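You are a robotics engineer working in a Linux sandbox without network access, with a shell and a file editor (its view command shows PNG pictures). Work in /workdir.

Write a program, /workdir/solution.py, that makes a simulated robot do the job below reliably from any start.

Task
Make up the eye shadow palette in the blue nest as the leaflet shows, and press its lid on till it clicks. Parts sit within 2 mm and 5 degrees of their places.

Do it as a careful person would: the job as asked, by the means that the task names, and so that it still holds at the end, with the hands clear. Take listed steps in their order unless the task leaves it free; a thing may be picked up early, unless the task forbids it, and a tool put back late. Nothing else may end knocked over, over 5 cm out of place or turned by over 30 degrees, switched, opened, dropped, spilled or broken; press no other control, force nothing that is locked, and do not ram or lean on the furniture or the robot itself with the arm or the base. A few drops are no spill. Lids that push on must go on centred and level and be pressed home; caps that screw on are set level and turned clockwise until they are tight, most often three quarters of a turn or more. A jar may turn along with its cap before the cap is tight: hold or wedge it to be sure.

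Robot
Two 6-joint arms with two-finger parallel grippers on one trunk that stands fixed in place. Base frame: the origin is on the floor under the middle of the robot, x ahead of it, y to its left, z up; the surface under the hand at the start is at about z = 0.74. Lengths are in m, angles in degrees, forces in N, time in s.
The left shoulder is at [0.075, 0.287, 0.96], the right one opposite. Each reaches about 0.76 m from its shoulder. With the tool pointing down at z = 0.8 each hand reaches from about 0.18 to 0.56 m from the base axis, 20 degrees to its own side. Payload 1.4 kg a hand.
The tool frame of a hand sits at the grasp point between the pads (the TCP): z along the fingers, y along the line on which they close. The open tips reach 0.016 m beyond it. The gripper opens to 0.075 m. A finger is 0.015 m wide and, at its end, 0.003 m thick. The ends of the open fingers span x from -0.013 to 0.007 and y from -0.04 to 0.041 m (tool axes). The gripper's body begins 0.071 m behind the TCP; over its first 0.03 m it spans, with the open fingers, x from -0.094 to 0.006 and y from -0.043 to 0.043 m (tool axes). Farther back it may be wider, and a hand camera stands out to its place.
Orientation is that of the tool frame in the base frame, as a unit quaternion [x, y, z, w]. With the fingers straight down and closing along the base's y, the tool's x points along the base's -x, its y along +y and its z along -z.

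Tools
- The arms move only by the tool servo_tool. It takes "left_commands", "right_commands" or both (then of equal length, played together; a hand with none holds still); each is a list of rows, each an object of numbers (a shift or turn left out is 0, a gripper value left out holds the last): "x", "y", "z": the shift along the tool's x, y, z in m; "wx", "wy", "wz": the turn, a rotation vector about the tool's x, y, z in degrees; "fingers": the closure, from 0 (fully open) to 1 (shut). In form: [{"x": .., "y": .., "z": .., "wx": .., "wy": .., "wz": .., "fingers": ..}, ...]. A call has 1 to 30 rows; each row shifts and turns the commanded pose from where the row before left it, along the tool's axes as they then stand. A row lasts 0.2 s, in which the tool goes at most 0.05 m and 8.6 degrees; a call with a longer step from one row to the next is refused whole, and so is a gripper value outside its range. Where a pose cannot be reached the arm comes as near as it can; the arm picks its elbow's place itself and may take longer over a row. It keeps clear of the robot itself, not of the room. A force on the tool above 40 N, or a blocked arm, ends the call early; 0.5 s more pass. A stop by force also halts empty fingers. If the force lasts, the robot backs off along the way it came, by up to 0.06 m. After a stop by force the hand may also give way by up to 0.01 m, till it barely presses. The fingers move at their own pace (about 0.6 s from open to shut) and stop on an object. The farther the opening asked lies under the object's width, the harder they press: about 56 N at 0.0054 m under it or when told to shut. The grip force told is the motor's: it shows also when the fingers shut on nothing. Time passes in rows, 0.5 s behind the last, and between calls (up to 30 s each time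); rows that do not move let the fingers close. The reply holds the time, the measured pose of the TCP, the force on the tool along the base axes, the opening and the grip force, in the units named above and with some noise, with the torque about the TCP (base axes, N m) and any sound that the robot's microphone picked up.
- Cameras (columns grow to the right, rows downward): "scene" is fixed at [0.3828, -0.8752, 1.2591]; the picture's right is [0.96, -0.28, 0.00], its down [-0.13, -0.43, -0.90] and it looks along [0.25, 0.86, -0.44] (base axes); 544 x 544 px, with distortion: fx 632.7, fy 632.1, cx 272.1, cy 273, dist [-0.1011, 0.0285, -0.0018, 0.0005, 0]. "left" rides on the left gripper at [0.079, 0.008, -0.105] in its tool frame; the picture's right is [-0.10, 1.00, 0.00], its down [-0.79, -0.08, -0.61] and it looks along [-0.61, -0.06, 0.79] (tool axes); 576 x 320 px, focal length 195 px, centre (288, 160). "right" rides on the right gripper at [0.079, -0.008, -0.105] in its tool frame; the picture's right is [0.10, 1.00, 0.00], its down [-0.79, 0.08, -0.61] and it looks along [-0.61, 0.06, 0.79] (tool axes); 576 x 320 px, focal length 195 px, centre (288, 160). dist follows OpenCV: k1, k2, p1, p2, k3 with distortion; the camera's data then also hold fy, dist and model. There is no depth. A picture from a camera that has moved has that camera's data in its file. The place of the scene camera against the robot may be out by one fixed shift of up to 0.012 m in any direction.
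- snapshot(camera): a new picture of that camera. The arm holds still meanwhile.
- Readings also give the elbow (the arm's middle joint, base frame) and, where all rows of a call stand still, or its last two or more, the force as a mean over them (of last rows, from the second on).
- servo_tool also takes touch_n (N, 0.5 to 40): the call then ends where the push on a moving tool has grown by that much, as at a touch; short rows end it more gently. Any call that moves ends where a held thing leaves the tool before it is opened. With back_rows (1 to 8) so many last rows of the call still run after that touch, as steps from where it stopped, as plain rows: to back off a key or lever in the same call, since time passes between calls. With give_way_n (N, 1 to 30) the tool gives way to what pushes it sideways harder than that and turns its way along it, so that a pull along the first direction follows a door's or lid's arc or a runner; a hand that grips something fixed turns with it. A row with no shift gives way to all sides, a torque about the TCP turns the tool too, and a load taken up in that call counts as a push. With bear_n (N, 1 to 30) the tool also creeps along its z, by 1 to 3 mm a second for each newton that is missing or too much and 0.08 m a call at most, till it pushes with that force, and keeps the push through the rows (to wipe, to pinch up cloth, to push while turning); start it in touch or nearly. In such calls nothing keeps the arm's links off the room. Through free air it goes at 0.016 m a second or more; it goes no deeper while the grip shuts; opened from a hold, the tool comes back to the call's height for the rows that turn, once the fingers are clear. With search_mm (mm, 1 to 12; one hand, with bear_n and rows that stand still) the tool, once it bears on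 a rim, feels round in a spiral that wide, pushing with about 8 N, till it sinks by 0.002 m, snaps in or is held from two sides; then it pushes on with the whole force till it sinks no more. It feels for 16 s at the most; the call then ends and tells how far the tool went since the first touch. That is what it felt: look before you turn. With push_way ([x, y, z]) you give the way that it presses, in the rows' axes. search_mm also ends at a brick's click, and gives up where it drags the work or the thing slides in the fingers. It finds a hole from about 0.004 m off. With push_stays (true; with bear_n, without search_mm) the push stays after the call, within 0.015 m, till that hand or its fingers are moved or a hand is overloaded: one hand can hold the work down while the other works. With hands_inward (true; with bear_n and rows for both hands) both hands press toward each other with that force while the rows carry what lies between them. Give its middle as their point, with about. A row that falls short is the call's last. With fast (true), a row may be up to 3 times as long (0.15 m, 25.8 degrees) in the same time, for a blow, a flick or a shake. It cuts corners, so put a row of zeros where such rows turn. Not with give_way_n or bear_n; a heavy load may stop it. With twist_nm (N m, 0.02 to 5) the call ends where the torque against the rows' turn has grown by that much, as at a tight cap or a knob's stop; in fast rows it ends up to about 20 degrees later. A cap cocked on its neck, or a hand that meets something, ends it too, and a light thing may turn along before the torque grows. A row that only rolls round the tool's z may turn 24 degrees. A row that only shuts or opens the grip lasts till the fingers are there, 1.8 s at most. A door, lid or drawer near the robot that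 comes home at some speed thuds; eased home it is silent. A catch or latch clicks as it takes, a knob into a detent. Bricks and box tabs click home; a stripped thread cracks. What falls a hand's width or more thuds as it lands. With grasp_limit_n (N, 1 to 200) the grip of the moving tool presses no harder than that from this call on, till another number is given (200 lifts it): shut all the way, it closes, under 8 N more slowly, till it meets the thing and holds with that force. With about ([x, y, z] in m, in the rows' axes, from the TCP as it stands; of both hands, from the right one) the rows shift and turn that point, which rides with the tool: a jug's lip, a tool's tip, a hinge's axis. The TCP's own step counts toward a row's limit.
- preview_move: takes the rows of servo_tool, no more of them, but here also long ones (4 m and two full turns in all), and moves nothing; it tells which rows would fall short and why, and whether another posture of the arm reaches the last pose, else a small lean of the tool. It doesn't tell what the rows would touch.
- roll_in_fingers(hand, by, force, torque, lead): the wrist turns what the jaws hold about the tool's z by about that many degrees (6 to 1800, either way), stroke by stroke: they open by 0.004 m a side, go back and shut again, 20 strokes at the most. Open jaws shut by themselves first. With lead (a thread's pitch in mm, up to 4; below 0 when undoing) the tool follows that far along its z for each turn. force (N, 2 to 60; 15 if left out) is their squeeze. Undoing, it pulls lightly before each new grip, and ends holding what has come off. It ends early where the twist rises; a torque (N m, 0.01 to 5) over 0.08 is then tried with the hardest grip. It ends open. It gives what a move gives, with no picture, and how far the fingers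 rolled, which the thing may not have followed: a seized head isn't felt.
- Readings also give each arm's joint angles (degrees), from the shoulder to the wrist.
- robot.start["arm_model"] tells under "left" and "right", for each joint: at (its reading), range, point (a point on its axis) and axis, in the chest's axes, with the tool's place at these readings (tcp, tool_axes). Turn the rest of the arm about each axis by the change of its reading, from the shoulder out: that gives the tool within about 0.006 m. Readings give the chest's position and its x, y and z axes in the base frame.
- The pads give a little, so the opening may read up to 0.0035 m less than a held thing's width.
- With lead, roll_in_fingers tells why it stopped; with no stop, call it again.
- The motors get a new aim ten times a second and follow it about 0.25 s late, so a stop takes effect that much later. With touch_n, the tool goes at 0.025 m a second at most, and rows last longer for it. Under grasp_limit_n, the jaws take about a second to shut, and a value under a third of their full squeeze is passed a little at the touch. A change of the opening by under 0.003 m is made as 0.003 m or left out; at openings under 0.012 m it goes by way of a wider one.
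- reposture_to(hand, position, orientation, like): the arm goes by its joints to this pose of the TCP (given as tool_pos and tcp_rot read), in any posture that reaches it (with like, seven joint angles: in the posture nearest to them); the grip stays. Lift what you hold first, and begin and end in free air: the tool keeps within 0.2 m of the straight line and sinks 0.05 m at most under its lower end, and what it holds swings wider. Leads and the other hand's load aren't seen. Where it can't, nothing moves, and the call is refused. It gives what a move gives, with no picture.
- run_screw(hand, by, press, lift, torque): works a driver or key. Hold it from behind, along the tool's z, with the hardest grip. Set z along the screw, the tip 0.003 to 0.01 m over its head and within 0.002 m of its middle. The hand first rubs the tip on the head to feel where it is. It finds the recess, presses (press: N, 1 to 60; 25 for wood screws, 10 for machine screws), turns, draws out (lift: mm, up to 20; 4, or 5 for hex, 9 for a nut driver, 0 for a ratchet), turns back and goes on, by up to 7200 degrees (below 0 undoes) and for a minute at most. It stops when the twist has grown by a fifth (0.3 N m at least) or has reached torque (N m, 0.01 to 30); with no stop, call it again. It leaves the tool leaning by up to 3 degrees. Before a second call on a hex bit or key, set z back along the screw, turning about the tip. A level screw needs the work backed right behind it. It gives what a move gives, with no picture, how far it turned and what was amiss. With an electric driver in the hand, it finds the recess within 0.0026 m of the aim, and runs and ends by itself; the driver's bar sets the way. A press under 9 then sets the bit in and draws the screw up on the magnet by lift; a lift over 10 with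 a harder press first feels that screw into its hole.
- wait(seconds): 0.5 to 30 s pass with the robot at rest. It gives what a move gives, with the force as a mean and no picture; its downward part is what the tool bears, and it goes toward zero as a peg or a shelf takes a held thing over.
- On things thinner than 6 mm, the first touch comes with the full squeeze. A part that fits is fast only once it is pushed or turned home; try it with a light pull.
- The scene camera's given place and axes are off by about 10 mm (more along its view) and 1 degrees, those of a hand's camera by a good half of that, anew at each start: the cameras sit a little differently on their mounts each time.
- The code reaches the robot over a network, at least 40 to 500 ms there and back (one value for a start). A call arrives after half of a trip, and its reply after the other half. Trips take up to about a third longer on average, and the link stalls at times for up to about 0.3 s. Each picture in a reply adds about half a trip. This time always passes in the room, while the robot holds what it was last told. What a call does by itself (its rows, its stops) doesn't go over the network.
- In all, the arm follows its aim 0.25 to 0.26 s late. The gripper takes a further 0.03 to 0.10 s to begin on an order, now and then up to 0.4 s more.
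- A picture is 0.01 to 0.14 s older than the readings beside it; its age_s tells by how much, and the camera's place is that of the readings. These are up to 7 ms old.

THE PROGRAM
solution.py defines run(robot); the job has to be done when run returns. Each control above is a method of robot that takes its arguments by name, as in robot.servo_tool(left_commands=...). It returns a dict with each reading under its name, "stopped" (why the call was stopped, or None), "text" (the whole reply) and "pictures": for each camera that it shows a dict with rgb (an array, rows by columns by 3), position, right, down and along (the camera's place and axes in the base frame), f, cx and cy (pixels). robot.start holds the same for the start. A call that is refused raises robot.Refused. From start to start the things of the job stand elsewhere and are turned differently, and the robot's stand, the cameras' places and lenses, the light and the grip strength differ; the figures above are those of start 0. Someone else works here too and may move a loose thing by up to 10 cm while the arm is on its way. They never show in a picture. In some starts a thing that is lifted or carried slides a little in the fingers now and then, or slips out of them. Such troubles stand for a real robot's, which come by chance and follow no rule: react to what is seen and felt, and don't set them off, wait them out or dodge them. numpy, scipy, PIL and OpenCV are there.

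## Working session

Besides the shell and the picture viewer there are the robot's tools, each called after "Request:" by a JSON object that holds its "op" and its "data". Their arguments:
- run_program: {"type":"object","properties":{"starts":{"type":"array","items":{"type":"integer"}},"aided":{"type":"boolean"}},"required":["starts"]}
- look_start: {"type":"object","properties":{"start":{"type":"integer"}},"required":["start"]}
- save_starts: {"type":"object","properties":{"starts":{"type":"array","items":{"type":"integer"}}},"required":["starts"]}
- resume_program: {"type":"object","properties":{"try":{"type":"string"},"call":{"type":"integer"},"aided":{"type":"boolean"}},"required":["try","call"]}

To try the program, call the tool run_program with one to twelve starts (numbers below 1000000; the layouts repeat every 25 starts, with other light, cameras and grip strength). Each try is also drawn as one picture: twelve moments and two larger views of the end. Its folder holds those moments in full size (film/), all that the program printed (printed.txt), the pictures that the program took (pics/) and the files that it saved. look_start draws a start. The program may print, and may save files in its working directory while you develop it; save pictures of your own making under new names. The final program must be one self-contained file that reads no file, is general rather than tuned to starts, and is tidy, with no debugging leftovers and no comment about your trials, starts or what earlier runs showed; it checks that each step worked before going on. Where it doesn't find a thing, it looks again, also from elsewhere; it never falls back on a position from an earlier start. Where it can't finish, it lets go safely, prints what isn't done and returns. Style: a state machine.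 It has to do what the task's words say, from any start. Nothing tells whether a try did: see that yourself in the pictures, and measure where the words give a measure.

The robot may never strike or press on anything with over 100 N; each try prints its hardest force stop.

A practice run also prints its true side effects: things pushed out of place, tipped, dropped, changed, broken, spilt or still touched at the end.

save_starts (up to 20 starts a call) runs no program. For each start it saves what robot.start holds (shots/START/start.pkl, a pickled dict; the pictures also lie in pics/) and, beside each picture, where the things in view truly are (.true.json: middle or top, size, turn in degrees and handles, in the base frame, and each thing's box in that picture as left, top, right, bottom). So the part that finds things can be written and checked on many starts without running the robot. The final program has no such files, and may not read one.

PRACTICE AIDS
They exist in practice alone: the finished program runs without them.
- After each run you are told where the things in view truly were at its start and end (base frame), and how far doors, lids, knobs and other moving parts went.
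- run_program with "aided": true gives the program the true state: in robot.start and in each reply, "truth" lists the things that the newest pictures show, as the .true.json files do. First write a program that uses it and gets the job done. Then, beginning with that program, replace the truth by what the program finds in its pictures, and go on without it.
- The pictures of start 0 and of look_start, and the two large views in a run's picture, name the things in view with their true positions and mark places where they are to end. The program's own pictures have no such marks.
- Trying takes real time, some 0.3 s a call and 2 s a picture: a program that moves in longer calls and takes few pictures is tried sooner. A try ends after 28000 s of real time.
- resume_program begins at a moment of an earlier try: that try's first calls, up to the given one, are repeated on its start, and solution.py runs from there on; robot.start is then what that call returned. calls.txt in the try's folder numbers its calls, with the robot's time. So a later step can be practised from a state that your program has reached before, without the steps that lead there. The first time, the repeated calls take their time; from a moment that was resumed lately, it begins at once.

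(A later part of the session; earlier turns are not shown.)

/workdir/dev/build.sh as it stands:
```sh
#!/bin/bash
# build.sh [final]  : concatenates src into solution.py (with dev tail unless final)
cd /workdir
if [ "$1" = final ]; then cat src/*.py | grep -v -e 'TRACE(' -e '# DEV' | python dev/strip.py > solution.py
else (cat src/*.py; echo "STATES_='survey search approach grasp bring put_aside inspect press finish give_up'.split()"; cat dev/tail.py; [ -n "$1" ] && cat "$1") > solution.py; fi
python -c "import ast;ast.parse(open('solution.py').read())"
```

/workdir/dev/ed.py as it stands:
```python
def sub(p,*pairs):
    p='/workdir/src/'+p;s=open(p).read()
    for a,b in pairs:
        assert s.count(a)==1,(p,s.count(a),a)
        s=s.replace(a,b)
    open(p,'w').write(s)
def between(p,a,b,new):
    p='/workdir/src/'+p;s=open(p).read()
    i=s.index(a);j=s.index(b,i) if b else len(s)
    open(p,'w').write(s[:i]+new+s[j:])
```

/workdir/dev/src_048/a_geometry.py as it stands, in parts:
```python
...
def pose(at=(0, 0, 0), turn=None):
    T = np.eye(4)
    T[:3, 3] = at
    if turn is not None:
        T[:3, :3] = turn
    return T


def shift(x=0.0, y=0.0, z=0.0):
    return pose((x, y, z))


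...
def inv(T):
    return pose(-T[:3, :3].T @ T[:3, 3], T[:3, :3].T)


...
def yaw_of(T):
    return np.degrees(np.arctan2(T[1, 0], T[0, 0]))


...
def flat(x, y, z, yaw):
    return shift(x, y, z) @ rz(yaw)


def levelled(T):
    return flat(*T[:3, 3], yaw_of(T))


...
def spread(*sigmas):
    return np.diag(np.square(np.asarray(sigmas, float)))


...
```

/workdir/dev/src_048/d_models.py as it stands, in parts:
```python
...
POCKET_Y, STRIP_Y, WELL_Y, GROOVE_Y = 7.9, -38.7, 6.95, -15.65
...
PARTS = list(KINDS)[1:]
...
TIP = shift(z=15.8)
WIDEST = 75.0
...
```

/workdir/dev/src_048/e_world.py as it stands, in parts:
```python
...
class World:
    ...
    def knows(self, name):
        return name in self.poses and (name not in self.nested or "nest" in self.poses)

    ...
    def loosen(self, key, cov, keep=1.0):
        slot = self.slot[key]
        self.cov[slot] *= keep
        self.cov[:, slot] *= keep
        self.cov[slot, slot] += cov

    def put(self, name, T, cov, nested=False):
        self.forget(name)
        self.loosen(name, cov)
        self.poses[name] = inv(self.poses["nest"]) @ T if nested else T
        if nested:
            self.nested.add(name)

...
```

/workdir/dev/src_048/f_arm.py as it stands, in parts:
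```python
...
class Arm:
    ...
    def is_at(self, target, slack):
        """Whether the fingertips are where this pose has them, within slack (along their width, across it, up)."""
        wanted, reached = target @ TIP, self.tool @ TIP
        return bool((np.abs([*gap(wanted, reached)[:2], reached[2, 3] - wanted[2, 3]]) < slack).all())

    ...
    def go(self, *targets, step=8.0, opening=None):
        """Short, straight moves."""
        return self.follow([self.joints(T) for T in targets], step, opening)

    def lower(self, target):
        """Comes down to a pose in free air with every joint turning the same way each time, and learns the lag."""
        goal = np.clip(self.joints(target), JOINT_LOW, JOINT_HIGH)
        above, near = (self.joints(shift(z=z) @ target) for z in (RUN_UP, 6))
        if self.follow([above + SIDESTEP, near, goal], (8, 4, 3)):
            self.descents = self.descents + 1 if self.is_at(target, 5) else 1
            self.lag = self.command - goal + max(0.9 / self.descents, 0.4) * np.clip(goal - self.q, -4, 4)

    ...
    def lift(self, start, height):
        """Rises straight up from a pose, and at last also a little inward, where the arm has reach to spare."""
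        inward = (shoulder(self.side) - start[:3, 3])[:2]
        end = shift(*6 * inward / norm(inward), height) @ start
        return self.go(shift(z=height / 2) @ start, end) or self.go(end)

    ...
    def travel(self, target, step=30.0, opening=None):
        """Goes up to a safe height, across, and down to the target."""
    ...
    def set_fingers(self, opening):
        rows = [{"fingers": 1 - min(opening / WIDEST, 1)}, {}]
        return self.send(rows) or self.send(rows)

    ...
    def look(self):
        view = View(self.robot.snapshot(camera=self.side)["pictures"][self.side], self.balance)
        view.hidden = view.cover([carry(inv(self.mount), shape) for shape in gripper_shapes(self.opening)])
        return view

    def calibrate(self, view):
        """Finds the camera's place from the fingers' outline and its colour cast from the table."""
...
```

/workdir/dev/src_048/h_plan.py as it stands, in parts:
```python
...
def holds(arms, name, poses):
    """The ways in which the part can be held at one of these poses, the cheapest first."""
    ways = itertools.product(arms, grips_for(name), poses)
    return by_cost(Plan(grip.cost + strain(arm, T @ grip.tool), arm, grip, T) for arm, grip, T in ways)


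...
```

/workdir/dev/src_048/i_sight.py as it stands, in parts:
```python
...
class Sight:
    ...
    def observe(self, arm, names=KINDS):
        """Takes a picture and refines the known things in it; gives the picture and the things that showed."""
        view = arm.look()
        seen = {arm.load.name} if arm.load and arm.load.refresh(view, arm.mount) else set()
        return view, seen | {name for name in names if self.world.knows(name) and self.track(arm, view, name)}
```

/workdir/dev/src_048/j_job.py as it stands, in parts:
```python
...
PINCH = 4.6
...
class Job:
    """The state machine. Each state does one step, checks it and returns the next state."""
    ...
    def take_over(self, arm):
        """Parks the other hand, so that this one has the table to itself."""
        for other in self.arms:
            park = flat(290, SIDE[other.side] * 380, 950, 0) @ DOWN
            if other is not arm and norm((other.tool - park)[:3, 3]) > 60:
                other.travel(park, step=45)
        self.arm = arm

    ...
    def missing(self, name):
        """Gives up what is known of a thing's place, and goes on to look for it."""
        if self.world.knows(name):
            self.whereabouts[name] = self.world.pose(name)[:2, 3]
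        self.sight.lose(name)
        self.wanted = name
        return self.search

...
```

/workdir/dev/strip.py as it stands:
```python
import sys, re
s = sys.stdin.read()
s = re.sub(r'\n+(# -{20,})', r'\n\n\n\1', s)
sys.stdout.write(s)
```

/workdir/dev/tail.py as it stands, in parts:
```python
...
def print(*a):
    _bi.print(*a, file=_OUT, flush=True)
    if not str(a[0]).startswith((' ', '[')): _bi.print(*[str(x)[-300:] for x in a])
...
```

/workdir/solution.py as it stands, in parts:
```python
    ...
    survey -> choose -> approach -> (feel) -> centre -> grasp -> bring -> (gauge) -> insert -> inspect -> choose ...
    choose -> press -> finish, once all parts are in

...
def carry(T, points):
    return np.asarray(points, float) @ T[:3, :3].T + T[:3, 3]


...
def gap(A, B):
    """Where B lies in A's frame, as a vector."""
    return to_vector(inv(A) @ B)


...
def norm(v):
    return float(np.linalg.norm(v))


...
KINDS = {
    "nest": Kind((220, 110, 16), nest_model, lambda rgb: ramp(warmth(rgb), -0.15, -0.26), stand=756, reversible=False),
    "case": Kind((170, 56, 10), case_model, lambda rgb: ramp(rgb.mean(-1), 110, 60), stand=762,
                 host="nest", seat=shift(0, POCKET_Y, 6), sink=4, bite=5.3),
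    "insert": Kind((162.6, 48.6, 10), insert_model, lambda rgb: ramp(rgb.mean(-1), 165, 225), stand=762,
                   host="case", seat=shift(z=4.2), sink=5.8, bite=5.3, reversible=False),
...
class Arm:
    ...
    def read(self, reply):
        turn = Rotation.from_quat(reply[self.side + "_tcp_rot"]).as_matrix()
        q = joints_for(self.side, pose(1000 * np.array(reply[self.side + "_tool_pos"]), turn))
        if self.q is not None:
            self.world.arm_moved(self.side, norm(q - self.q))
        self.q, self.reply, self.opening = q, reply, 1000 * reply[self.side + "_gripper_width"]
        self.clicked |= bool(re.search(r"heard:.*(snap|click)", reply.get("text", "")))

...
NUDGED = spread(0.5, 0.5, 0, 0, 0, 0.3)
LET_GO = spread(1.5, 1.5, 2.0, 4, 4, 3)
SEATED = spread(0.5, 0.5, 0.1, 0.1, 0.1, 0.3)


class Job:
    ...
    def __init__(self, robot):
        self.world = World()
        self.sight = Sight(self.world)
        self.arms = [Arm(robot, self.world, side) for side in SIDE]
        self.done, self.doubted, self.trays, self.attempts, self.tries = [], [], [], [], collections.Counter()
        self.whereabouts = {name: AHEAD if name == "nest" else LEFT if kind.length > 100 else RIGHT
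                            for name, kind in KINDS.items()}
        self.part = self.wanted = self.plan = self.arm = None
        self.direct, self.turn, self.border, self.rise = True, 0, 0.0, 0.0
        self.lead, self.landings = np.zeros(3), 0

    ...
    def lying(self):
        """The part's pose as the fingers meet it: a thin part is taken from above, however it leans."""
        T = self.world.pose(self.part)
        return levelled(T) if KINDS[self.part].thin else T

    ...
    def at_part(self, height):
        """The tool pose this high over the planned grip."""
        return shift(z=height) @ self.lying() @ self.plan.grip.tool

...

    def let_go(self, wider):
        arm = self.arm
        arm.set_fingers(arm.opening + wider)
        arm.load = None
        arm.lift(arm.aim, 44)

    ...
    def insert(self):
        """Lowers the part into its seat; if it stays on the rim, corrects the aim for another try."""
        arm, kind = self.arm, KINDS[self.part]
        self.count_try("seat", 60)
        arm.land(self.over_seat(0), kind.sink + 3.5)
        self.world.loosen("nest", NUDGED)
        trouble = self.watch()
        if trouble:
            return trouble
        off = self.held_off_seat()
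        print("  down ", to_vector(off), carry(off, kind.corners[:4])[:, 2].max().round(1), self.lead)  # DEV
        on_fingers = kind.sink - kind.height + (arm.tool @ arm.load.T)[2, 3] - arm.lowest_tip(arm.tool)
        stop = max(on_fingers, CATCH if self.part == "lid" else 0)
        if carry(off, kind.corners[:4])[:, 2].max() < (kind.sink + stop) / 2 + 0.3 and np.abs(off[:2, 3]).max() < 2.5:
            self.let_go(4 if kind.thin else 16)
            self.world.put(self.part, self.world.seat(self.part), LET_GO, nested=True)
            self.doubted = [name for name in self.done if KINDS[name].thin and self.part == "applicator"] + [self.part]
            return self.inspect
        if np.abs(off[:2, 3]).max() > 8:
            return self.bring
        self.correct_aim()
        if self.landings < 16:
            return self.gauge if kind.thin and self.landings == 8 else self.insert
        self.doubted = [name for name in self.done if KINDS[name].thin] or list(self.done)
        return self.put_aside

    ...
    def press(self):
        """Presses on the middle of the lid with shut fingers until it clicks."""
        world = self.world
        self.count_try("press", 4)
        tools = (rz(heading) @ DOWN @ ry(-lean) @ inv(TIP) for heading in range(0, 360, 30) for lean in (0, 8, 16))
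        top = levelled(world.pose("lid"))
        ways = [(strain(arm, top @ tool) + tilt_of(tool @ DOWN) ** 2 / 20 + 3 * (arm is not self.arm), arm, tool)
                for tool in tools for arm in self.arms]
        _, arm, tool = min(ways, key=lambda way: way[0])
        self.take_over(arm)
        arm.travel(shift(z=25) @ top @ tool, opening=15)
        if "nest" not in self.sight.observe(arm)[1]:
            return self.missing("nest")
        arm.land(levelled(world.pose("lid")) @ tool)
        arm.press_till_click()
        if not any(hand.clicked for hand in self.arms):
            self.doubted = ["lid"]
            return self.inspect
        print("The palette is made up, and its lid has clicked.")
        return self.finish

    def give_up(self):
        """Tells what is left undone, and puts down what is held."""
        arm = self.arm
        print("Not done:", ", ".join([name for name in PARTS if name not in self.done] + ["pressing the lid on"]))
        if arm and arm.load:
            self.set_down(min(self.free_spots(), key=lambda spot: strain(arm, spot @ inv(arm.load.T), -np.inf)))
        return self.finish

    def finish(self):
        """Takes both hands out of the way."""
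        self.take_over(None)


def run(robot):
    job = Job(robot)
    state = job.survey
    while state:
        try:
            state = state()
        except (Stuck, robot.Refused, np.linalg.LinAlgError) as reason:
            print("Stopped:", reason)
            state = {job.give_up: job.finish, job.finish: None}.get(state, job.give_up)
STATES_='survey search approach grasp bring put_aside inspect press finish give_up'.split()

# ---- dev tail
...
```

```bash
cd /workdir && cut -c1-170 runs/049_start204/dev.txt | sed -e "s/'//g" | head -60
```

```text
[search nest c0 p0]
 arm left heading in lid -150.0 [-55.7  63.   43.5  71.7  -2.7 -88.4]
 hover    lid [-0.3 -1. ] insert [-0.4 -0.9] tip [-2.   3.6 49.7] nest [375.6 -95.8] F [0.0, -0.1, -0.2] [ca, cr, go, in, li, ne, pi, pu]
 hover    lid [-0.3 -1.1] insert [-0.4 -0.9] tip [-2.   3.5 49.6] nest [375.7 -95.9] F [0.0, -0.1, -0.2] [ca, cr, go, in, li, ne, pi, pu]
 landed   lid [-0.3 -1.1] insert [-0.6 -1. ] tip [-2.5  5.1 17.9] nest [375.8 -95.2] F [0.1, 0.2, 0.3] [cr, go, in, li, ne, pi]
 (1, 0) 1 lid [-0.3 -1.1] insert [-0.6 -1. ] tip [-2.3  4.9 16.8] nest [375.8 -95.4] F [1.2, -0.5, 0.8] [cr, go, in, li, ne, pi, pu]
 (1, 0) 2 lid [-0.3 -1.1] insert [-0.5 -1. ] tip [-2.3  4.8 16.9] nest [375.4 -95.7] F [-0.1, -0.4, 0.7] [cr, go, in, li, ne, pi]
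 (1, 0) 3 lid [-0.3 -1.1] insert [-0.5 -1. ] tip [-2.3  4.9 16.9] nest [375.6 -95.7] F [2.0, -0.3, 1.4] [cr, go, in, li, ne, pi]
 (1, 0) 4 lid [-0.3 -1.1] insert [-0.5 -1. ] tip [-2.3  4.9 16.9] nest [375.5 -95.7] F [1.4, -1.2, 1.3] [cr, go, in, li, ne, pi]
 (1, 0) 5 lid [-0.3 -1.1] insert [-0.5 -1. ] tip [-2.2  4.9 16.9] nest [375.3 -95.8] F [1.2, -1.6, 2.0] [cr, go, in, li, ne, pi, pu]
 lifted   lid [-0.3 -1.1] insert [-0.4 -0.9] tip [ 0.4  2.3 44. ] nest [375.7 -95.6] F [-0.2, 0.3, 0.6] [br, cr, go, in, li, ne, pi, pu]
 landed   lid [-0.3 -1.1] insert [-0.4 -1. ] tip [-1.3  5.4 18.7] nest [376.2 -94.7] F [-0.5, -0.3, 0.2] [cr, go, in, li, ne, pi]
 (-1, 0) 1 lid [-0.3 -1.1] insert [-0.4 -1. ] tip [-1.5  5.7 16.7] nest [377.1 -94.1] F [0.2, -0.6, 1.7] [ca, cr, go, in, li, ne, pi]
 (-1, 0) 2 lid [-0.3 -1.1] insert [-0.4 -1. ] tip [-1.5  5.8 16.9] nest [376.8 -94. ] F [-1.0, 0.7, 0.2] [cr, go, in, li, ne, pi]
 (-1, 0) 3 lid [-0.3 -1.1] insert [-0.4 -1. ] tip [-1.6  5.8 16.9] nest [377.2 -93.8] F [-0.3, 1.0, 0.1] [cr, go, in, li, ne, pi]
 (-1, 0) 4 lid [-0.4 -1. ] insert [-0.5 -1. ] tip [-2.4  6.8 17. ] nest [377.6 -93.5] F [-0.6, 0.6, 0.2] [cr, go, in, li, ne, pi]
 (-1, 0) 5 lid [-0.4 -1. ] insert [-0.4 -0.9] tip [-3.1  6.6 17.2] nest [377.8 -93.5] F [-0.7, 0.9, 0.5] [cr, go, in, li, ne, pi]
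 lifted   lid [-0.4 -1. ] insert [-0.3 -0.9] tip [-4.3  6.  46.8] nest [377.4 -94.2] F [-0.3, 1.0, -0.1] [br, cr, go, in, li, ne, pi]
 landed   lid [-0.3 -1.1] insert [-0.5 -0.9] tip [-3.   3.1 17. ] nest [376.8 -94.7] F [0.1, -0.1, 1.3] [cr, go, in, li, ne, pi]
 (0, 1) 1 lid [-0.4 -1.1] insert [-0.5 -0.9] tip [-3.4  3.8 17. ] nest [376.3 -94.7] F [-0.6, -0.4, 0.7] [cr, go, in, li, ne, pi]
 (0, 1) 2 lid [-0.4 -1.1] insert [-0.6 -0.8] tip [-3.9  4.6 17.1] nest [376.4 -94.6] F [-0.5, 1.6, 0.5] [cr, go, in, li, ne, pi]
 (0, 1) 3 lid [-0.4 -1. ] insert [-0.4 -0.8] tip [-4.5  5.9 17. ] nest [376.1 -94.6] F [-0.5, 1.2, 1.2] [cr, go, in, li, ne, pi]
 (0, 1) 4 lid [-0.4 -1. ] insert [-0.5 -0.9] tip [-4.8  6.4 17. ] nest [376.  -94.7] F [-0.7, 1.4, -0.1] [cr, go, in, li, ne, pi]
 (0, 1) 5 lid [-0.5 -1. ] insert [-0.5 -0.9] tip [-4.8  7.  17.2] nest [375.8 -95.5] F [0.1, -0.3, -0.1] [cr, go, in, li, ne, pi]
 lifted   lid [-0.6 -0.9] insert [-0.5 -0.8] tip [-4.1  6.6 42.9] nest [376.6 -94.8] F [0.5, 0.0, 0.0] [br, ca, cr, go, in, li, ne, pi]
 landed   lid [-0.4 -1. ] insert [-0.5 -0.8] tip [-2.8  3.3 17. ] nest [376.8 -94.8] F [0.7, -0.9, 2.3] [cr, go, in, li, ne, pi]
 (0, -1) 1 lid [-0.4 -1. ] insert [-0.5 -0.8] tip [-2.8  3.3 17. ] nest [377.  -94.6] F [0.9, -1.1, 0.8] [cr, go, in, li, ne, pi]
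 (0, -1) 2 lid [-0.4 -1. ] insert [-0.6 -0.8] tip [-2.8  3.4 17. ] nest [376.9 -94.4] F [0.6, 0.2, 1.3] [cr, go, in, li, ne, pi]
 (0, -1) 3 lid [-0.4 -1.1] insert [-0.5 -0.8] tip [-2.7  3.3 16.9] nest [377.1 -94.4] F [0.0, -0.9, 1.2] [cr, go, in, li, ne, pi]
 (0, -1) 4 lid [-0.4 -1. ] insert [-0.5 -0.8] tip [-2.7  3.3 16.9] nest [377.1 -94.4] F [0.8, -1.8, 0.5] [cr, go, in, li, ne, pi, pu]
 (0, -1) 5 lid [-0.4 -1.1] insert [-0.6 -0.8] tip [-2.7  3.3 16.9] nest [377.3 -93.8] F [0.5, -2.1, 1.6] [cr, go, in, li, ne, pi]
 lifted   lid [-0.4 -1.1] insert [-0.5 -0.8] tip [-1.5  0.3 42.2] nest [377.4 -93.9] F [0.0, 0.3, -0.5] [cr, go, in, li, ne, pi]
 landed   lid [-0.5 -1. ] insert [-0.5 -0.8] tip [-3.8  3.7 17.1] nest [377.2 -94.2] F [-0.2, -0.3, 0.0] [cr, go, in, li, ne, pi]
 (1, 1) 1 lid [-0.5 -1.1] insert [-0.5 -0.8] tip [-3.8  3.6 17. ] nest [377.2 -94.4] F [0.1, -0.5, 0.4] [cr, go, in, li, ne, pi]
 (1, 1) 2 lid [-0.4 -1.1] insert [-0.5 -0.8] tip [-3.8  3.8 17.1] nest [376.5 -94.7] F [-0.5, 0.3, 0.4] [cr, go, in, li, ne, pi]
 (1, 1) 3 lid [-0.5 -1.1] insert [-0.5 -0.8] tip [-3.9  4.1 17.1] nest [376.2 -94.8] F [-0.8, 1.5, 0.2] [cr, go, in, li, ne, pi]
 (1, 1) 4 lid [-0.4 -1.1] insert [-0.5 -0.8] tip [-3.1  5.2 17.1] nest [375.9 -94.9] F [-1.7, 1.3, -0.8] [cr, go, in, li, ne, pi]
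 (1, 1) 5 lid [-0.5 -1. ] insert [-0.5 -0.8] tip [-3.4  6.1 17. ] nest [376.  -95.2] F [-0.9, 0.5, -0.1] [cr, go, in, li, ne, pi]
 lifted   lid [-0.5 -1. ] insert [-0.5 -0.8] tip [-1.   5.4 42.9] nest [376.4 -95.2] F [0.1, 0.5, 0.1] [br, cr, go, in, li, ne, pi, pu]
 landed   lid [-0.4 -1.1] insert [-0.4 -0.8] tip [-3.8  6.  19.4] nest [377.6 -94.1] F [-0.2, 0.3, 0.5] [cr, go, in, li, ne, pi]
 (-1, -1) 1 lid [-0.5 -1. ] insert [-0.6 -0.8] tip [-3.5  5.2 17. ] nest [377.7 -94. ] F [0.1, -1.5, 2.3] [cr, go, in, li, ne, pi]
 (-1, -1) 2 lid [-0.5 -1. ] insert [-0.5 -0.8] tip [-3.5  5.2 16.9] nest [377.9 -93.7] F [0.9, -0.9, 1.4] [cr, go, in, li, ne, pi]
 (-1, -1) 3 lid [-0.5 -1.1] insert [-0.6 -0.8] tip [-3.6  5.1 17. ] nest [377.9 -93.7] F [-0.8, -0.3, 0.6] [cr, go, in, li, ne, pi]
 (-1, -1) 4 lid [-0.5 -1.1] insert [-0.4 -0.8] tip [-4.2  4.9 16.9] nest [378.  -93.4] F [0.0, 1.0, 0.3] [cr, go, in, li, ne, pi, pu]
 (-1, -1) 5 lid [-0.4 -1.1] insert [-0.5 -0.8] tip [-4.5  4.8 16.9] nest [378.1 -93.6] F [0.4, -1.5, 1.3] [cr, go, in, li, ne, pi]
 lifted   lid [-0.4 -1.2] insert [-0.4 -0.8] tip [-4.6 -0.4 40.6] nest [377.7 -93.7] F [0.2, -1.0, -0.6] [br, cr, go, in, li, ne, pi]
[finish None c95 p48]
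```

```bash
cd /workdir && cat > dev/exp_grip.py <<'E'

def _survey(self):
    w = self.world
    if not w.knows("nest"): return self.missing("nest")
    for name in PARTS: w.put(name, w.seat(name), spread(1, 1, .1, .1, .1, .3), nested=True)
    self.done = list(PARTS)
    return self.experiment
def _exp(self):
    world = self.world
    plan = holds(self.arms, "lid", [levelled(world.pose("lid"))])[0]
    arm, grip = plan.arm, plan.grip
    self.take_over(arm)
    at = lambda z: shift(z=z) @ levelled(world.pose("lid")) @ grip.tool
    arm.travel(at(40), opening=WIDEST)
    arm.calibrated or arm.calibrate(arm.look())
    arm.set_fingers(66)
    print(' arm', arm.side, 'heading in lid', yaw_of(grip.tool), grip.cant, arm.q)
    def see(tag):
        world.loosen("nest", spread(2, 2, 0, 0, 0, 1))
        for n in PARTS: world.loosen(n, spread(1, 1, 0, 0, 0, .5))
        seen = self.sight.observe(arm, ("nest", "insert", "lid"))[1]
        off = lambda n: np.r_[world.poses[n][:2, 3] - (0, POCKET_Y), 65 * np.radians(yaw_of(world.poses[n]))]
        tip = (inv(world.pose("nest")) @ arm.tool @ TIP)[:3, 3]
        print(' %-7s' % tag, 'lid', off("lid"), 'ins', off("insert"), 'tip', tip, 'nest', world.pose("nest")[:2, 3], len(seen))
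        return off("insert")
    see('hover')
    for k in range(7):
        for h in (12, 0, 0):
            arm.lower(at(h)); see('open')
            if h == 0 and arm.is_at(at(0), (2.5, 1.5, 2)): break
        arm.set_fingers(grip.span - PINCH)
        for i in range(7):
            off = see('shut %d' % i)
            if i and np.hypot(off[0], abs(off[1]) + abs(off[2])) < 0.45: break
            seat = world.pose("nest") @ shift(0, POCKET_Y)
            arm.go(seat @ flat(-off[0], -off[1], 0, -np.degrees(off[2] / 65)) @ inv(seat) @ arm.aim, step=2)
        arm.set_fingers(arm.opening + 12); see('opened')
        arm.lift(arm.aim, 30); see('LIFTED')
    return self.finish
Job.survey, Job.experiment = _survey, _exp
E
dev/build.sh dev/exp_grip.py
```

```text
(no output)
```

Request:
{"op": "resume_program", "data": {"try": "048_start204", "call": 413, "aided": true}}

```text
start 204: the program ran to its end; ended at 970 s after 158 calls; force stops 0; side effects: none; picture: runs/050_start204/film.png
truly, at the start (base frame, m): palette nest middle [0.384, -0.093, 0.748], turned -175.0 degrees; palette case middle [0.455, 0.262, 0.757], turned -75.0 degrees; palette insert middle [0.54, 0.284, 0.757], turned -75.0 degrees; eye shadow pan middle [0.607, -0.286, 0.756], turned -80.0 degrees; eye shadow pan middle [0.619, -0.353, 0.756], turned -80.0 degrees; eye shadow pan middle [0.631, -0.42, 0.756], turned -80.0 degrees; eye shadow pan middle [0.529, -0.3, 0.756], turned -80.0 degrees; eye shadow pan middle [0.54, -0.367, 0.756], turned -80.0 degrees; eye shadow pan middle [0.552, -0.434, 0.756], turned -80.0 degrees; shadow applicator middle [0.456, -0.381, 0.756], turned -80.0 degrees; palette lid middle [0.625, 0.307, 0.757], turned -75.0 degrees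; yellow t-shirt middle [0.31, -0.736, 0.775], its own corners (two of the hem, then the upper outer ends) [[0.305, -0.817, 0.742], [0.287, -0.741, 0.741], [0.408, -0.72, 0.741], [0.237, -0.797, 0.743]], the middle of its top edge [0.362, -0.644, 0.742], 17% lying open; second palette tray middle [0.535, -0.368, 0.746], turned -80.0 degrees; first palette tray middle [0.54, 0.284, 0.75], turned -75.0 degrees
truly, at the end (base frame, m): palette nest middle [0.384, -0.093, 0.748], turned -175.0 degrees; palette case middle [0.385, -0.101, 0.757], turned 5.0 degrees; palette insert middle [0.385, -0.101, 0.761], turned -175.0 degrees; eye shadow pan middle [0.373, -0.108, 0.765], turned 5.0 degrees; eye shadow pan middle [0.451, -0.103, 0.765], turned 5.0 degrees; eye shadow pan middle [0.321, -0.113, 0.765], turned 5.0 degrees; eye shadow pan middle [0.425, -0.105, 0.765], turned -175.0 degrees; eye shadow pan middle [0.347, -0.11, 0.765], turned -175.0 degrees; eye shadow pan middle [0.399, -0.106, 0.765], turned 5.0 degrees; shadow applicator middle [0.384, -0.085, 0.765], turned 5.0 degrees; palette lid middle [0.385, -0.101, 0.767], turned 5.0 degrees; second palette tray middle [0.535, -0.368, 0.746], turned -80.0 degrees; gift box middle [0.19, 0.69, 0.885], turned 0.0 degrees; first palette tray middle [0.54, 0.284, 0.75], turned -75.0 degrees; small parcel middle [0.4, 0.75, 0.9], turned 0.0 degrees; yellow t-shirt middle [0.31, -0.736, 0.775], its own corners (two of the hem, then the upper outer ends) [[0.305, -0.817, 0.742], [0.287, -0.741, 0.741], [0.408, -0.72, 0.741], [0.237, -0.797, 0.743]], the middle of its top edge [0.362, -0.644, 0.742], 17% lying open
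```

```bash
cd /workdir && cut -c1-130 runs/050_start204/dev.txt | sed -e 's/  */ /g' | head -100
```

```text
[search nest c0 p0]
 arm right heading in lid -7.016709298534876e-15 0 [ 30. 36.7 91.9 51.3 0.5 -25.7]
 hover lid [-0.3 -0.6 0.1] ins [-0.7 -1.2 0.1] tip [16. 12.7 53.6] nest [374.9 -94.1] 3
 open lid [-0.4 -0.7 0.1] ins [-0.6 -1.1 -0. ] tip [13.2 4.5 27.7] nest [375.2 -94. ] 3
 open lid [-0.5 -0.6 0.1] ins [-0.7 -1.2 0. ] tip [15.3 6.2 11.7] nest [375.5 -93.8] 3
 shut 0 lid [-0.5 -0.6 0.1] ins [-0.8 -1. -0.1] tip [15. 7.2 11.4] nest [375.5 -93.3] 3
 shut 1 lid [-0.5 -0.5 0.1] ins [-0.8 -0.9 -0.2] tip [14.9 7.2 11.3] nest [375.8 -93.6] 3
 shut 2 lid [-0.5 -0.5 0.1] ins [-0.8 -0.8 -0.2] tip [14.9 7.2 11.3] nest [375.6 -93.5] 3
 shut 3 lid [-0.5 -0.4 0.1] ins [-0.8 -0.8 -0.2] tip [14.9 7.3 11.2] nest [375.8 -93.9] 3
 shut 4 lid [-0.4 -0.4 0.1] ins [-0.8 -0.7 -0.1] tip [15. 7.3 11.2] nest [376. -94.2] 3
 shut 5 lid [-0.5 -0.3 0.2] ins [-0.8 -0.7 -0.1] tip [15. 7.4 11.3] nest [376. -94.4] 3
 shut 6 lid [-0.4 -0.2 0.2] ins [-0.7 -0.6 -0.1] tip [15.1 7.5 11.2] nest [376. -94.4] 3
 opened lid [0.4 0.1 0.2] ins [-0.2 -0.2 0.1] tip [18.9 9.7 9.4] nest [375.9 -94.7] 3
 LIFTED lid [0.5 0.1 0.2] ins [-0.3 -0.3 0.1] tip [26.3 14. 35. ] nest [376.1 -95.3] 3
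 open lid [0.5 0. 0.2] ins [ 0.1 -0.3 0.1] tip [13.6 9.1 24.7] nest [375.8 -94.6] 3
 open lid [0.3 0. 0.3] ins [ 0.1 -0.2 0.1] tip [14. 9.9 11. ] nest [374.7 -93.6] 3
 open lid [0.3 0. 0.3] ins [ 0. -0.4 0.1] tip [14.4 7.7 10.1] nest [375.4 -94.5] 3
 shut 0 lid [ 0.4 -0. 0.2] ins [ 0. -0.4 0.1] tip [14.3 7.8 9.4] nest [375.5 -94.7] 2
 shut 1 lid [ 0.3 -0. 0.2] ins [ 0. -0.4 0.1] tip [14.3 7.8 9.4] nest [375.5 -94.5] 2
 shut 2 lid [0.4 0. 0.2] ins [-0. -0.4 0.1] tip [14.4 7.8 9.3] nest [375.6 -94.6] 2
 shut 3 lid [0.4 0.2 0.1] ins [ 0.1 0.1 -0.2] tip [14.4 7.9 9.5] nest [375.6 -94.6] 3
 opened lid [0.4 0.1 0.1] ins [ 0.1 0.2 -0.2] tip [15.5 8.4 8.8] nest [375.6 -94.5] 2
 LIFTED lid [0.4 0.3 0.1] ins [ 0. -0. -0.] tip [20.6 11.1 35. ] nest [375.3 -95.5] 3
 open lid [0.5 0.2 0.1] ins [ 0.2 -0.1 0. ] tip [15. 8.9 23.1] nest [375. -95.2] 3
 open lid [0.5 0.2 0.2] ins [ 0.2 -0.1 0. ] tip [14.5 9.1 10.8] nest [375.3 -94.7] 2
 shut 0 lid [0.2 0.5 0.2] ins [-0. 1.3 0.1] tip [14.5 8.3 10.3] nest [374.7 -94.8] 3
 shut 1 lid [0.2 0.5 0.3] ins [-0.1 1.3 0.1] tip [14.4 8.3 10.3] nest [374.1 -94.5] 3
 shut 2 lid [0.2 0.5 0.2] ins [-0.1 1.3 0. ] tip [14.5 8.3 10.3] nest [373.9 -94.2] 3
 shut 3 lid [0. 0.1 0. ] ins [-0.2 0.9 -0.1] tip [14.4 7.8 10.4] nest [373.6 -93.7] 3
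 shut 4 lid [0. 0. 0.] ins [-0.2 0.9 -0.2] tip [14.4 7.8 10.4] nest [373.6 -93.8] 3
 shut 5 lid [ 0. -0.4 -0. ] ins [-0.3 0.6 -0.2] tip [14.3 7.2 10.4] nest [373.7 -93.5] 3
 shut 6 lid [ 0. -0.5 0.1] ins [-0.3 0.5 -0.1] tip [14.3 7.2 10.4] nest [373.7 -93.2] 3
 opened lid [ 0. -0.6 0.2] ins [-0.3 0.4 -0.1] tip [14.4 6.7 10.4] nest [373.8 -93.4] 3
 LIFTED lid [ 0. -0.6 0.1] ins [-0.3 0.1 0.1] tip [18.1 6.8 35. ] nest [373.6 -94.6] 3
 open lid [ 0. -0.6 0.1] ins [-0.4 0.1 0.1] tip [15.2 6.5 23.7] nest [374.3 -95.9] 3
 open lid [-0. -0.6 0.1] ins [-0.3 0.3 -0. ] tip [12.7 7.3 10.7] nest [374.3 -95.2] 3
 shut 0 lid [-0. -0.4 0.2] ins [-0.3 0.5 -0.1] tip [12.7 7.4 10.2] nest [374.1 -95.2] 3
 shut 1 lid [-0.1 -0.4 0.2] ins [-0.3 0.5 -0.1] tip [12.7 7.4 10.1] nest [374.1 -95. ] 3
 shut 2 lid [-0. -0.4 0.2] ins [-0.3 0.5 -0.1] tip [12.7 7.4 10.1] nest [374.1 -95. ] 3
 shut 3 lid [-0.1 -0.4 0.2] ins [-0.3 0.5 -0.1] tip [12.7 7.4 10.1] nest [374.1 -95. ] 3
 shut 4 lid [-0.1 -0.4 0.2] ins [-0.4 0.4 -0.2] tip [12.6 7.3 10. ] nest [373.8 -94.4] 3
 shut 5 lid [-0.1 -0.4 0.2] ins [-0.3 0.4 -0.1] tip [12.6 7.3 10. ] nest [373.4 -94. ] 3
 shut 6 lid [-0.1 -0.4 0.3] ins [-0.3 0.4 -0.1] tip [12.7 7.3 10.1] nest [373.4 -94.1] 3
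 opened lid [-0.1 -0.4 0.3] ins [-0.3 0.5 -0.1] tip [12.9 7.1 10.3] nest [373.4 -94. ] 3
 LIFTED lid [ 0.1 -0.3 0.2] ins [-0.4 0.1 0.3] tip [19.7 9.9 35.7] nest [373.9 -94.8] 3
 open lid [ 0.1 -0.4 0.3] ins [-0.4 0.1 0.3] tip [15.1 7.8 22.4] nest [374.2 -95. ] 3
 open lid [-0. -0.4 0.3] ins [-0.4 0.1 0.3] tip [14.7 7.6 12.3] nest [374.4 -95.3] 2
 shut 0 lid [-0.1 -0.2 0.4] ins [-0.4 0.1 0.3] tip [14.6 7.6 11.7] nest [373.9 -95.4] 2
 shut 1 lid [-0.1 -0.2 0.3] ins [-0.4 0.1 0.3] tip [14.6 7.6 11.7] nest [374.5 -95.5] 2
 shut 2 lid [-0.1 -0.2 0.3] ins [-0.4 0.1 0.3] tip [14.6 7.6 11.7] nest [374.3 -95.2] 2
 shut 3 lid [-0.1 -0.1 0.3] ins [-0.3 0.3 -0.5] tip [14.6 7.6 11.6] nest [374.3 -95.2] 3
 shut 4 lid [-0. -0.1 0.3] ins [-0.3 0.3 -0.5] tip [14.6 7.7 11.6] nest [374.4 -95.2] 3
 shut 5 lid [-0.1 -0.2 0.3] ins [-0.3 0.3 -0.5] tip [14.6 7.6 11.5] nest [374. -94.8] 3
 shut 6 lid [ 0. -0.2 0.4] ins [-0.3 0.3 -0.4] tip [14.7 7.6 11.6] nest [374.3 -94.8] 3
 opened lid [ 0. -0.2 0.4] ins [-0.3 0.3 -0.4] tip [14.7 7.7 11.5] nest [373.6 -94.4] 2
 LIFTED lid [ 0.2 -0.1 0.4] ins [-0.3 -0.2 0.1] tip [21.4 10.7 36.9] nest [374. -95.3] 3
 open lid [ 0.2 -0.2 0.4] ins [-0.2 -0.2 0.1] tip [13.8 8.2 22.7] nest [373.6 -94.7] 3
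 open lid [ 0.2 -0.2 0.4] ins [-0.2 0.1 -0.1] tip [14.1 7.9 11.6] nest [373.8 -94.9] 3
 shut 0 lid [ 0.1 -0. 0.4] ins [-0.2 0.1 -0.1] tip [14. 7.8 11.1] nest [373.6 -95.4] 2
 shut 1 lid [ 0. -0. 0.4] ins [-0.2 -0.2 0.1] tip [13.9 7.7 11. ] nest [373.8 -95.1] 3
 opened lid [ 0.2 -0.1 0.4] ins [-0.3 -0.2 0.1] tip [15.5 9.1 8.2] nest [373.5 -94.8] 3
 LIFTED lid [0.1 0. 0.4] ins [-0.3 -0.3 0.2] tip [19.7 10.8 35.9] nest [373.9 -96. ] 3
 open lid [ 0.1 -0.1 0.5] ins [-0.2 -0.3 0.2] tip [15.3 9.4 23.6] nest [374.3 -96.2] 3
 open lid [ 0.1 -0.1 0.5] ins [-0.2 -0.2 0.1] tip [14. 8.9 11. ] nest [373.5 -95. ] 3
 shut 0 lid [-0. 0.5 0.2] ins [-0.3 0.7 -0.3] tip [13.1 8.3 10.8] nest [373.3 -95.2] 3
 shut 1 lid [-0.1 0.5 0.1] ins [-0.4 0.8 -0.3] tip [13.1 8.3 10.8] nest [373.4 -95.2] 3
 shut 2 lid [-0.1 0.5 0.2] ins [-0.3 0.8 -0.3] tip [13.1 8.3 10.9] nest [373.4 -94.6] 3
 shut 3 lid [-0.1 0.5 0.2] ins [-0.3 0.8 -0.3] tip [13.2 8.3 10.9] nest [373.4 -94.3] 3
 shut 4 lid [-0.1 0.5 0.2] ins [-0.3 0.8 -0.3] tip [13.2 8.3 10.9] nest [373.4 -94.3] 3
 shut 5 lid [-0.2 0.4 0.5] ins [-0.5 0.6 0. ] tip [13. 8.2 10.9] nest [373.1 -94.2] 3
 shut 6 lid [-0.2 0.3 0.5] ins [-0.5 0.6 0.1] tip [13. 8.1 10.8] nest [373. -94.3] 3
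 opened lid [-0.1 -0. 0.6] ins [-0.5 0.3 0. ] tip [14.6 8.1 9.2] nest [372.8 -94.5] 3
 LIFTED lid [ 0.1 -0. 0.5] ins [-0.5 -0.1 0. ] tip [20. 9.2 35.3] nest [373.2 -95. ] 3
[finish None c157 p76]
```

```bash
cd /workdir && ls src
F=$(basename $(grep -l "def press(self)" src/*.py)); A=$(basename $(grep -l "survey -> choose" src/*.py)); echo $F $A
python - "$F" "$A" <<'E'
import sys
exec(open('/workdir/dev/ed.py').read())
F,A=sys.argv[1:3]
sub(A,("    choose -> press -> finish, once all parts are in","    choose -> press -> true_up -> finish, once all parts are in"))
sub(F,
("SEATED = spread(0.5, 0.5, 0.1, 0.1, 0.1, 0.3)\n",
 "SEATED = spread(0.5, 0.5, 0.1, 0.1, 0.1, 0.3)\nIN_POCKET = spread(1.2, 1.2, 0.2, 0.1, 0.1, 0.7)\n"),
("        self.direct, self.turn, self.border, self.rise = True, 0, 0.0, 0.0\n",
 "        self.direct, self.shut, self.turn, self.border, self.rise = True, False, 0, 0.0, 0.0\n"),
('''    def let_go(self, wider):
''','''    def off_pocket(self):
        """Looks how far the shut palette lies from the middle of the nest's pocket (x, y, yaw); None if it is gone."""
        world = self.world
        world.loosen("nest", NUDGED)
        world.put("lid", world.seat("case") @ KINDS["lid"].seat, IN_POCKET, nested=True)
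        if len(self.sight.observe(self.arm, ("nest", "lid"))[1]) < 2:
            return None
        return gap(world.seat("case"), world.pose("lid"))[[0, 1, 5]]

    def let_go(self, wider):
'''),
('''        if carry(off, kind.corners[:4])[:, 2].max() < (kind.sink + stop) / 2 + 0.3 and np.abs(off[:2, 3]).max() < 2.5:
''','''        sunk = carry(off, kind.corners[:4])[:, 2].max() < (kind.sink + stop) / 2 + 0.3
        lengthwise = 0.8 if self.part == "applicator" and self.landings < 6 else 2.5
        if sunk and (np.abs(off[:2, 3]) < (lengthwise, 2.5)).all():
'''),
('''        print("The palette is made up, and its lid has clicked.")
        return self.finish
''','''        print("The palette is made up, and its lid has clicked.")
        self.part, self.shut = "lid", True
        return self.true_up

    def true_up(self):
        """Grips the shut palette and shifts it to the middle of the nest, so that the seats' play does not add up."""
        off, picks = self.off_pocket(), holds(self.arms, "lid", [self.lying()])
        self.tries["true up"] += 1
        if off is None or norm(off) < 0.55 or self.tries["true up"] > 5 or not picks:
            return self.finish
        self.plan, arm = picks[0], picks[0].arm
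        self.take_over(arm)
        arm.travel(self.at_part(30), opening=self.plan.grip.span + 12)
        for height in (12, 12, 0):
            if self.off_pocket() is None:
                return self.finish
            arm.lower(self.at_part(height))
        if arm.is_at(self.at_part(0), (6, 3, 3)):
            arm.set_fingers(self.plan.grip.span - PINCH)
            for _ in range(8):
                off, pocket = self.off_pocket(), self.world.seat("case")
                if off is None or norm(off) < 0.35:
                    break
                arm.go(pocket @ inv(flat(off[0], off[1], 0, off[2])) @ inv(pocket) @ arm.aim, step=2)
        self.let_go(14)
        return self.true_up
'''),
('''        print("Not done:", ", ".join([name for name in PARTS if name not in self.done] + ["pressing the lid on"]))
        if arm and arm.load:
''','''        undone = [name for name in PARTS if name not in self.done] + ["pressing the lid on"]
        print("Not done:", "centring the palette in the nest" if self.shut else ", ".join(undone))
        if self.shut:
            self.let_go(14)
        elif arm and arm.load:
'''))
E
sed -i "s/inspect press finish/inspect press true_up finish/" dev/build.sh
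cat > dev/trueup_log.py <<'E'

_op = Job.off_pocket
def _o(self):
    r = _op(self); print(' off', self.arm.side, round(self.arm.opening), r); return r
Job.off_pocket = _o
_hs = Job.held_off_seat
def _h(self):
    r = _hs(self)
    if self.part == 'applicator': print(' appl', r[:3, 3])
    return r
Job.held_off_seat = _h
E
dev/build.sh dev/trueup_log.py && diff <(cat dev/src_048/*.py) <(cat src/*.py) | grep -c '^[<>]'; awk 'length>120' src/*.py
```

```text
a_geometry.py
b_arm_model.py
c_fit.py
d_models.py
e_world.py
f_arm.py
g_find.py
h_plan.py
i_sight.py
j_job.py
j_job.py a_geometry.py
51
        print("  plan", self.plan.arm.side, round(self.plan.cost), self.direct, round(yaw_of(self.plan.grip.tool @ DOWN)), round(tilt_of(self.plan.grip.tool @ DOWN)), self.plan.goal[:2, 3])  # DEV
            print("  over ", gap(self.over_seat(10 if lowerings else 30, self.border) @ TIP, arm.tool @ TIP)[:3], arm.lag)  # DEV
```

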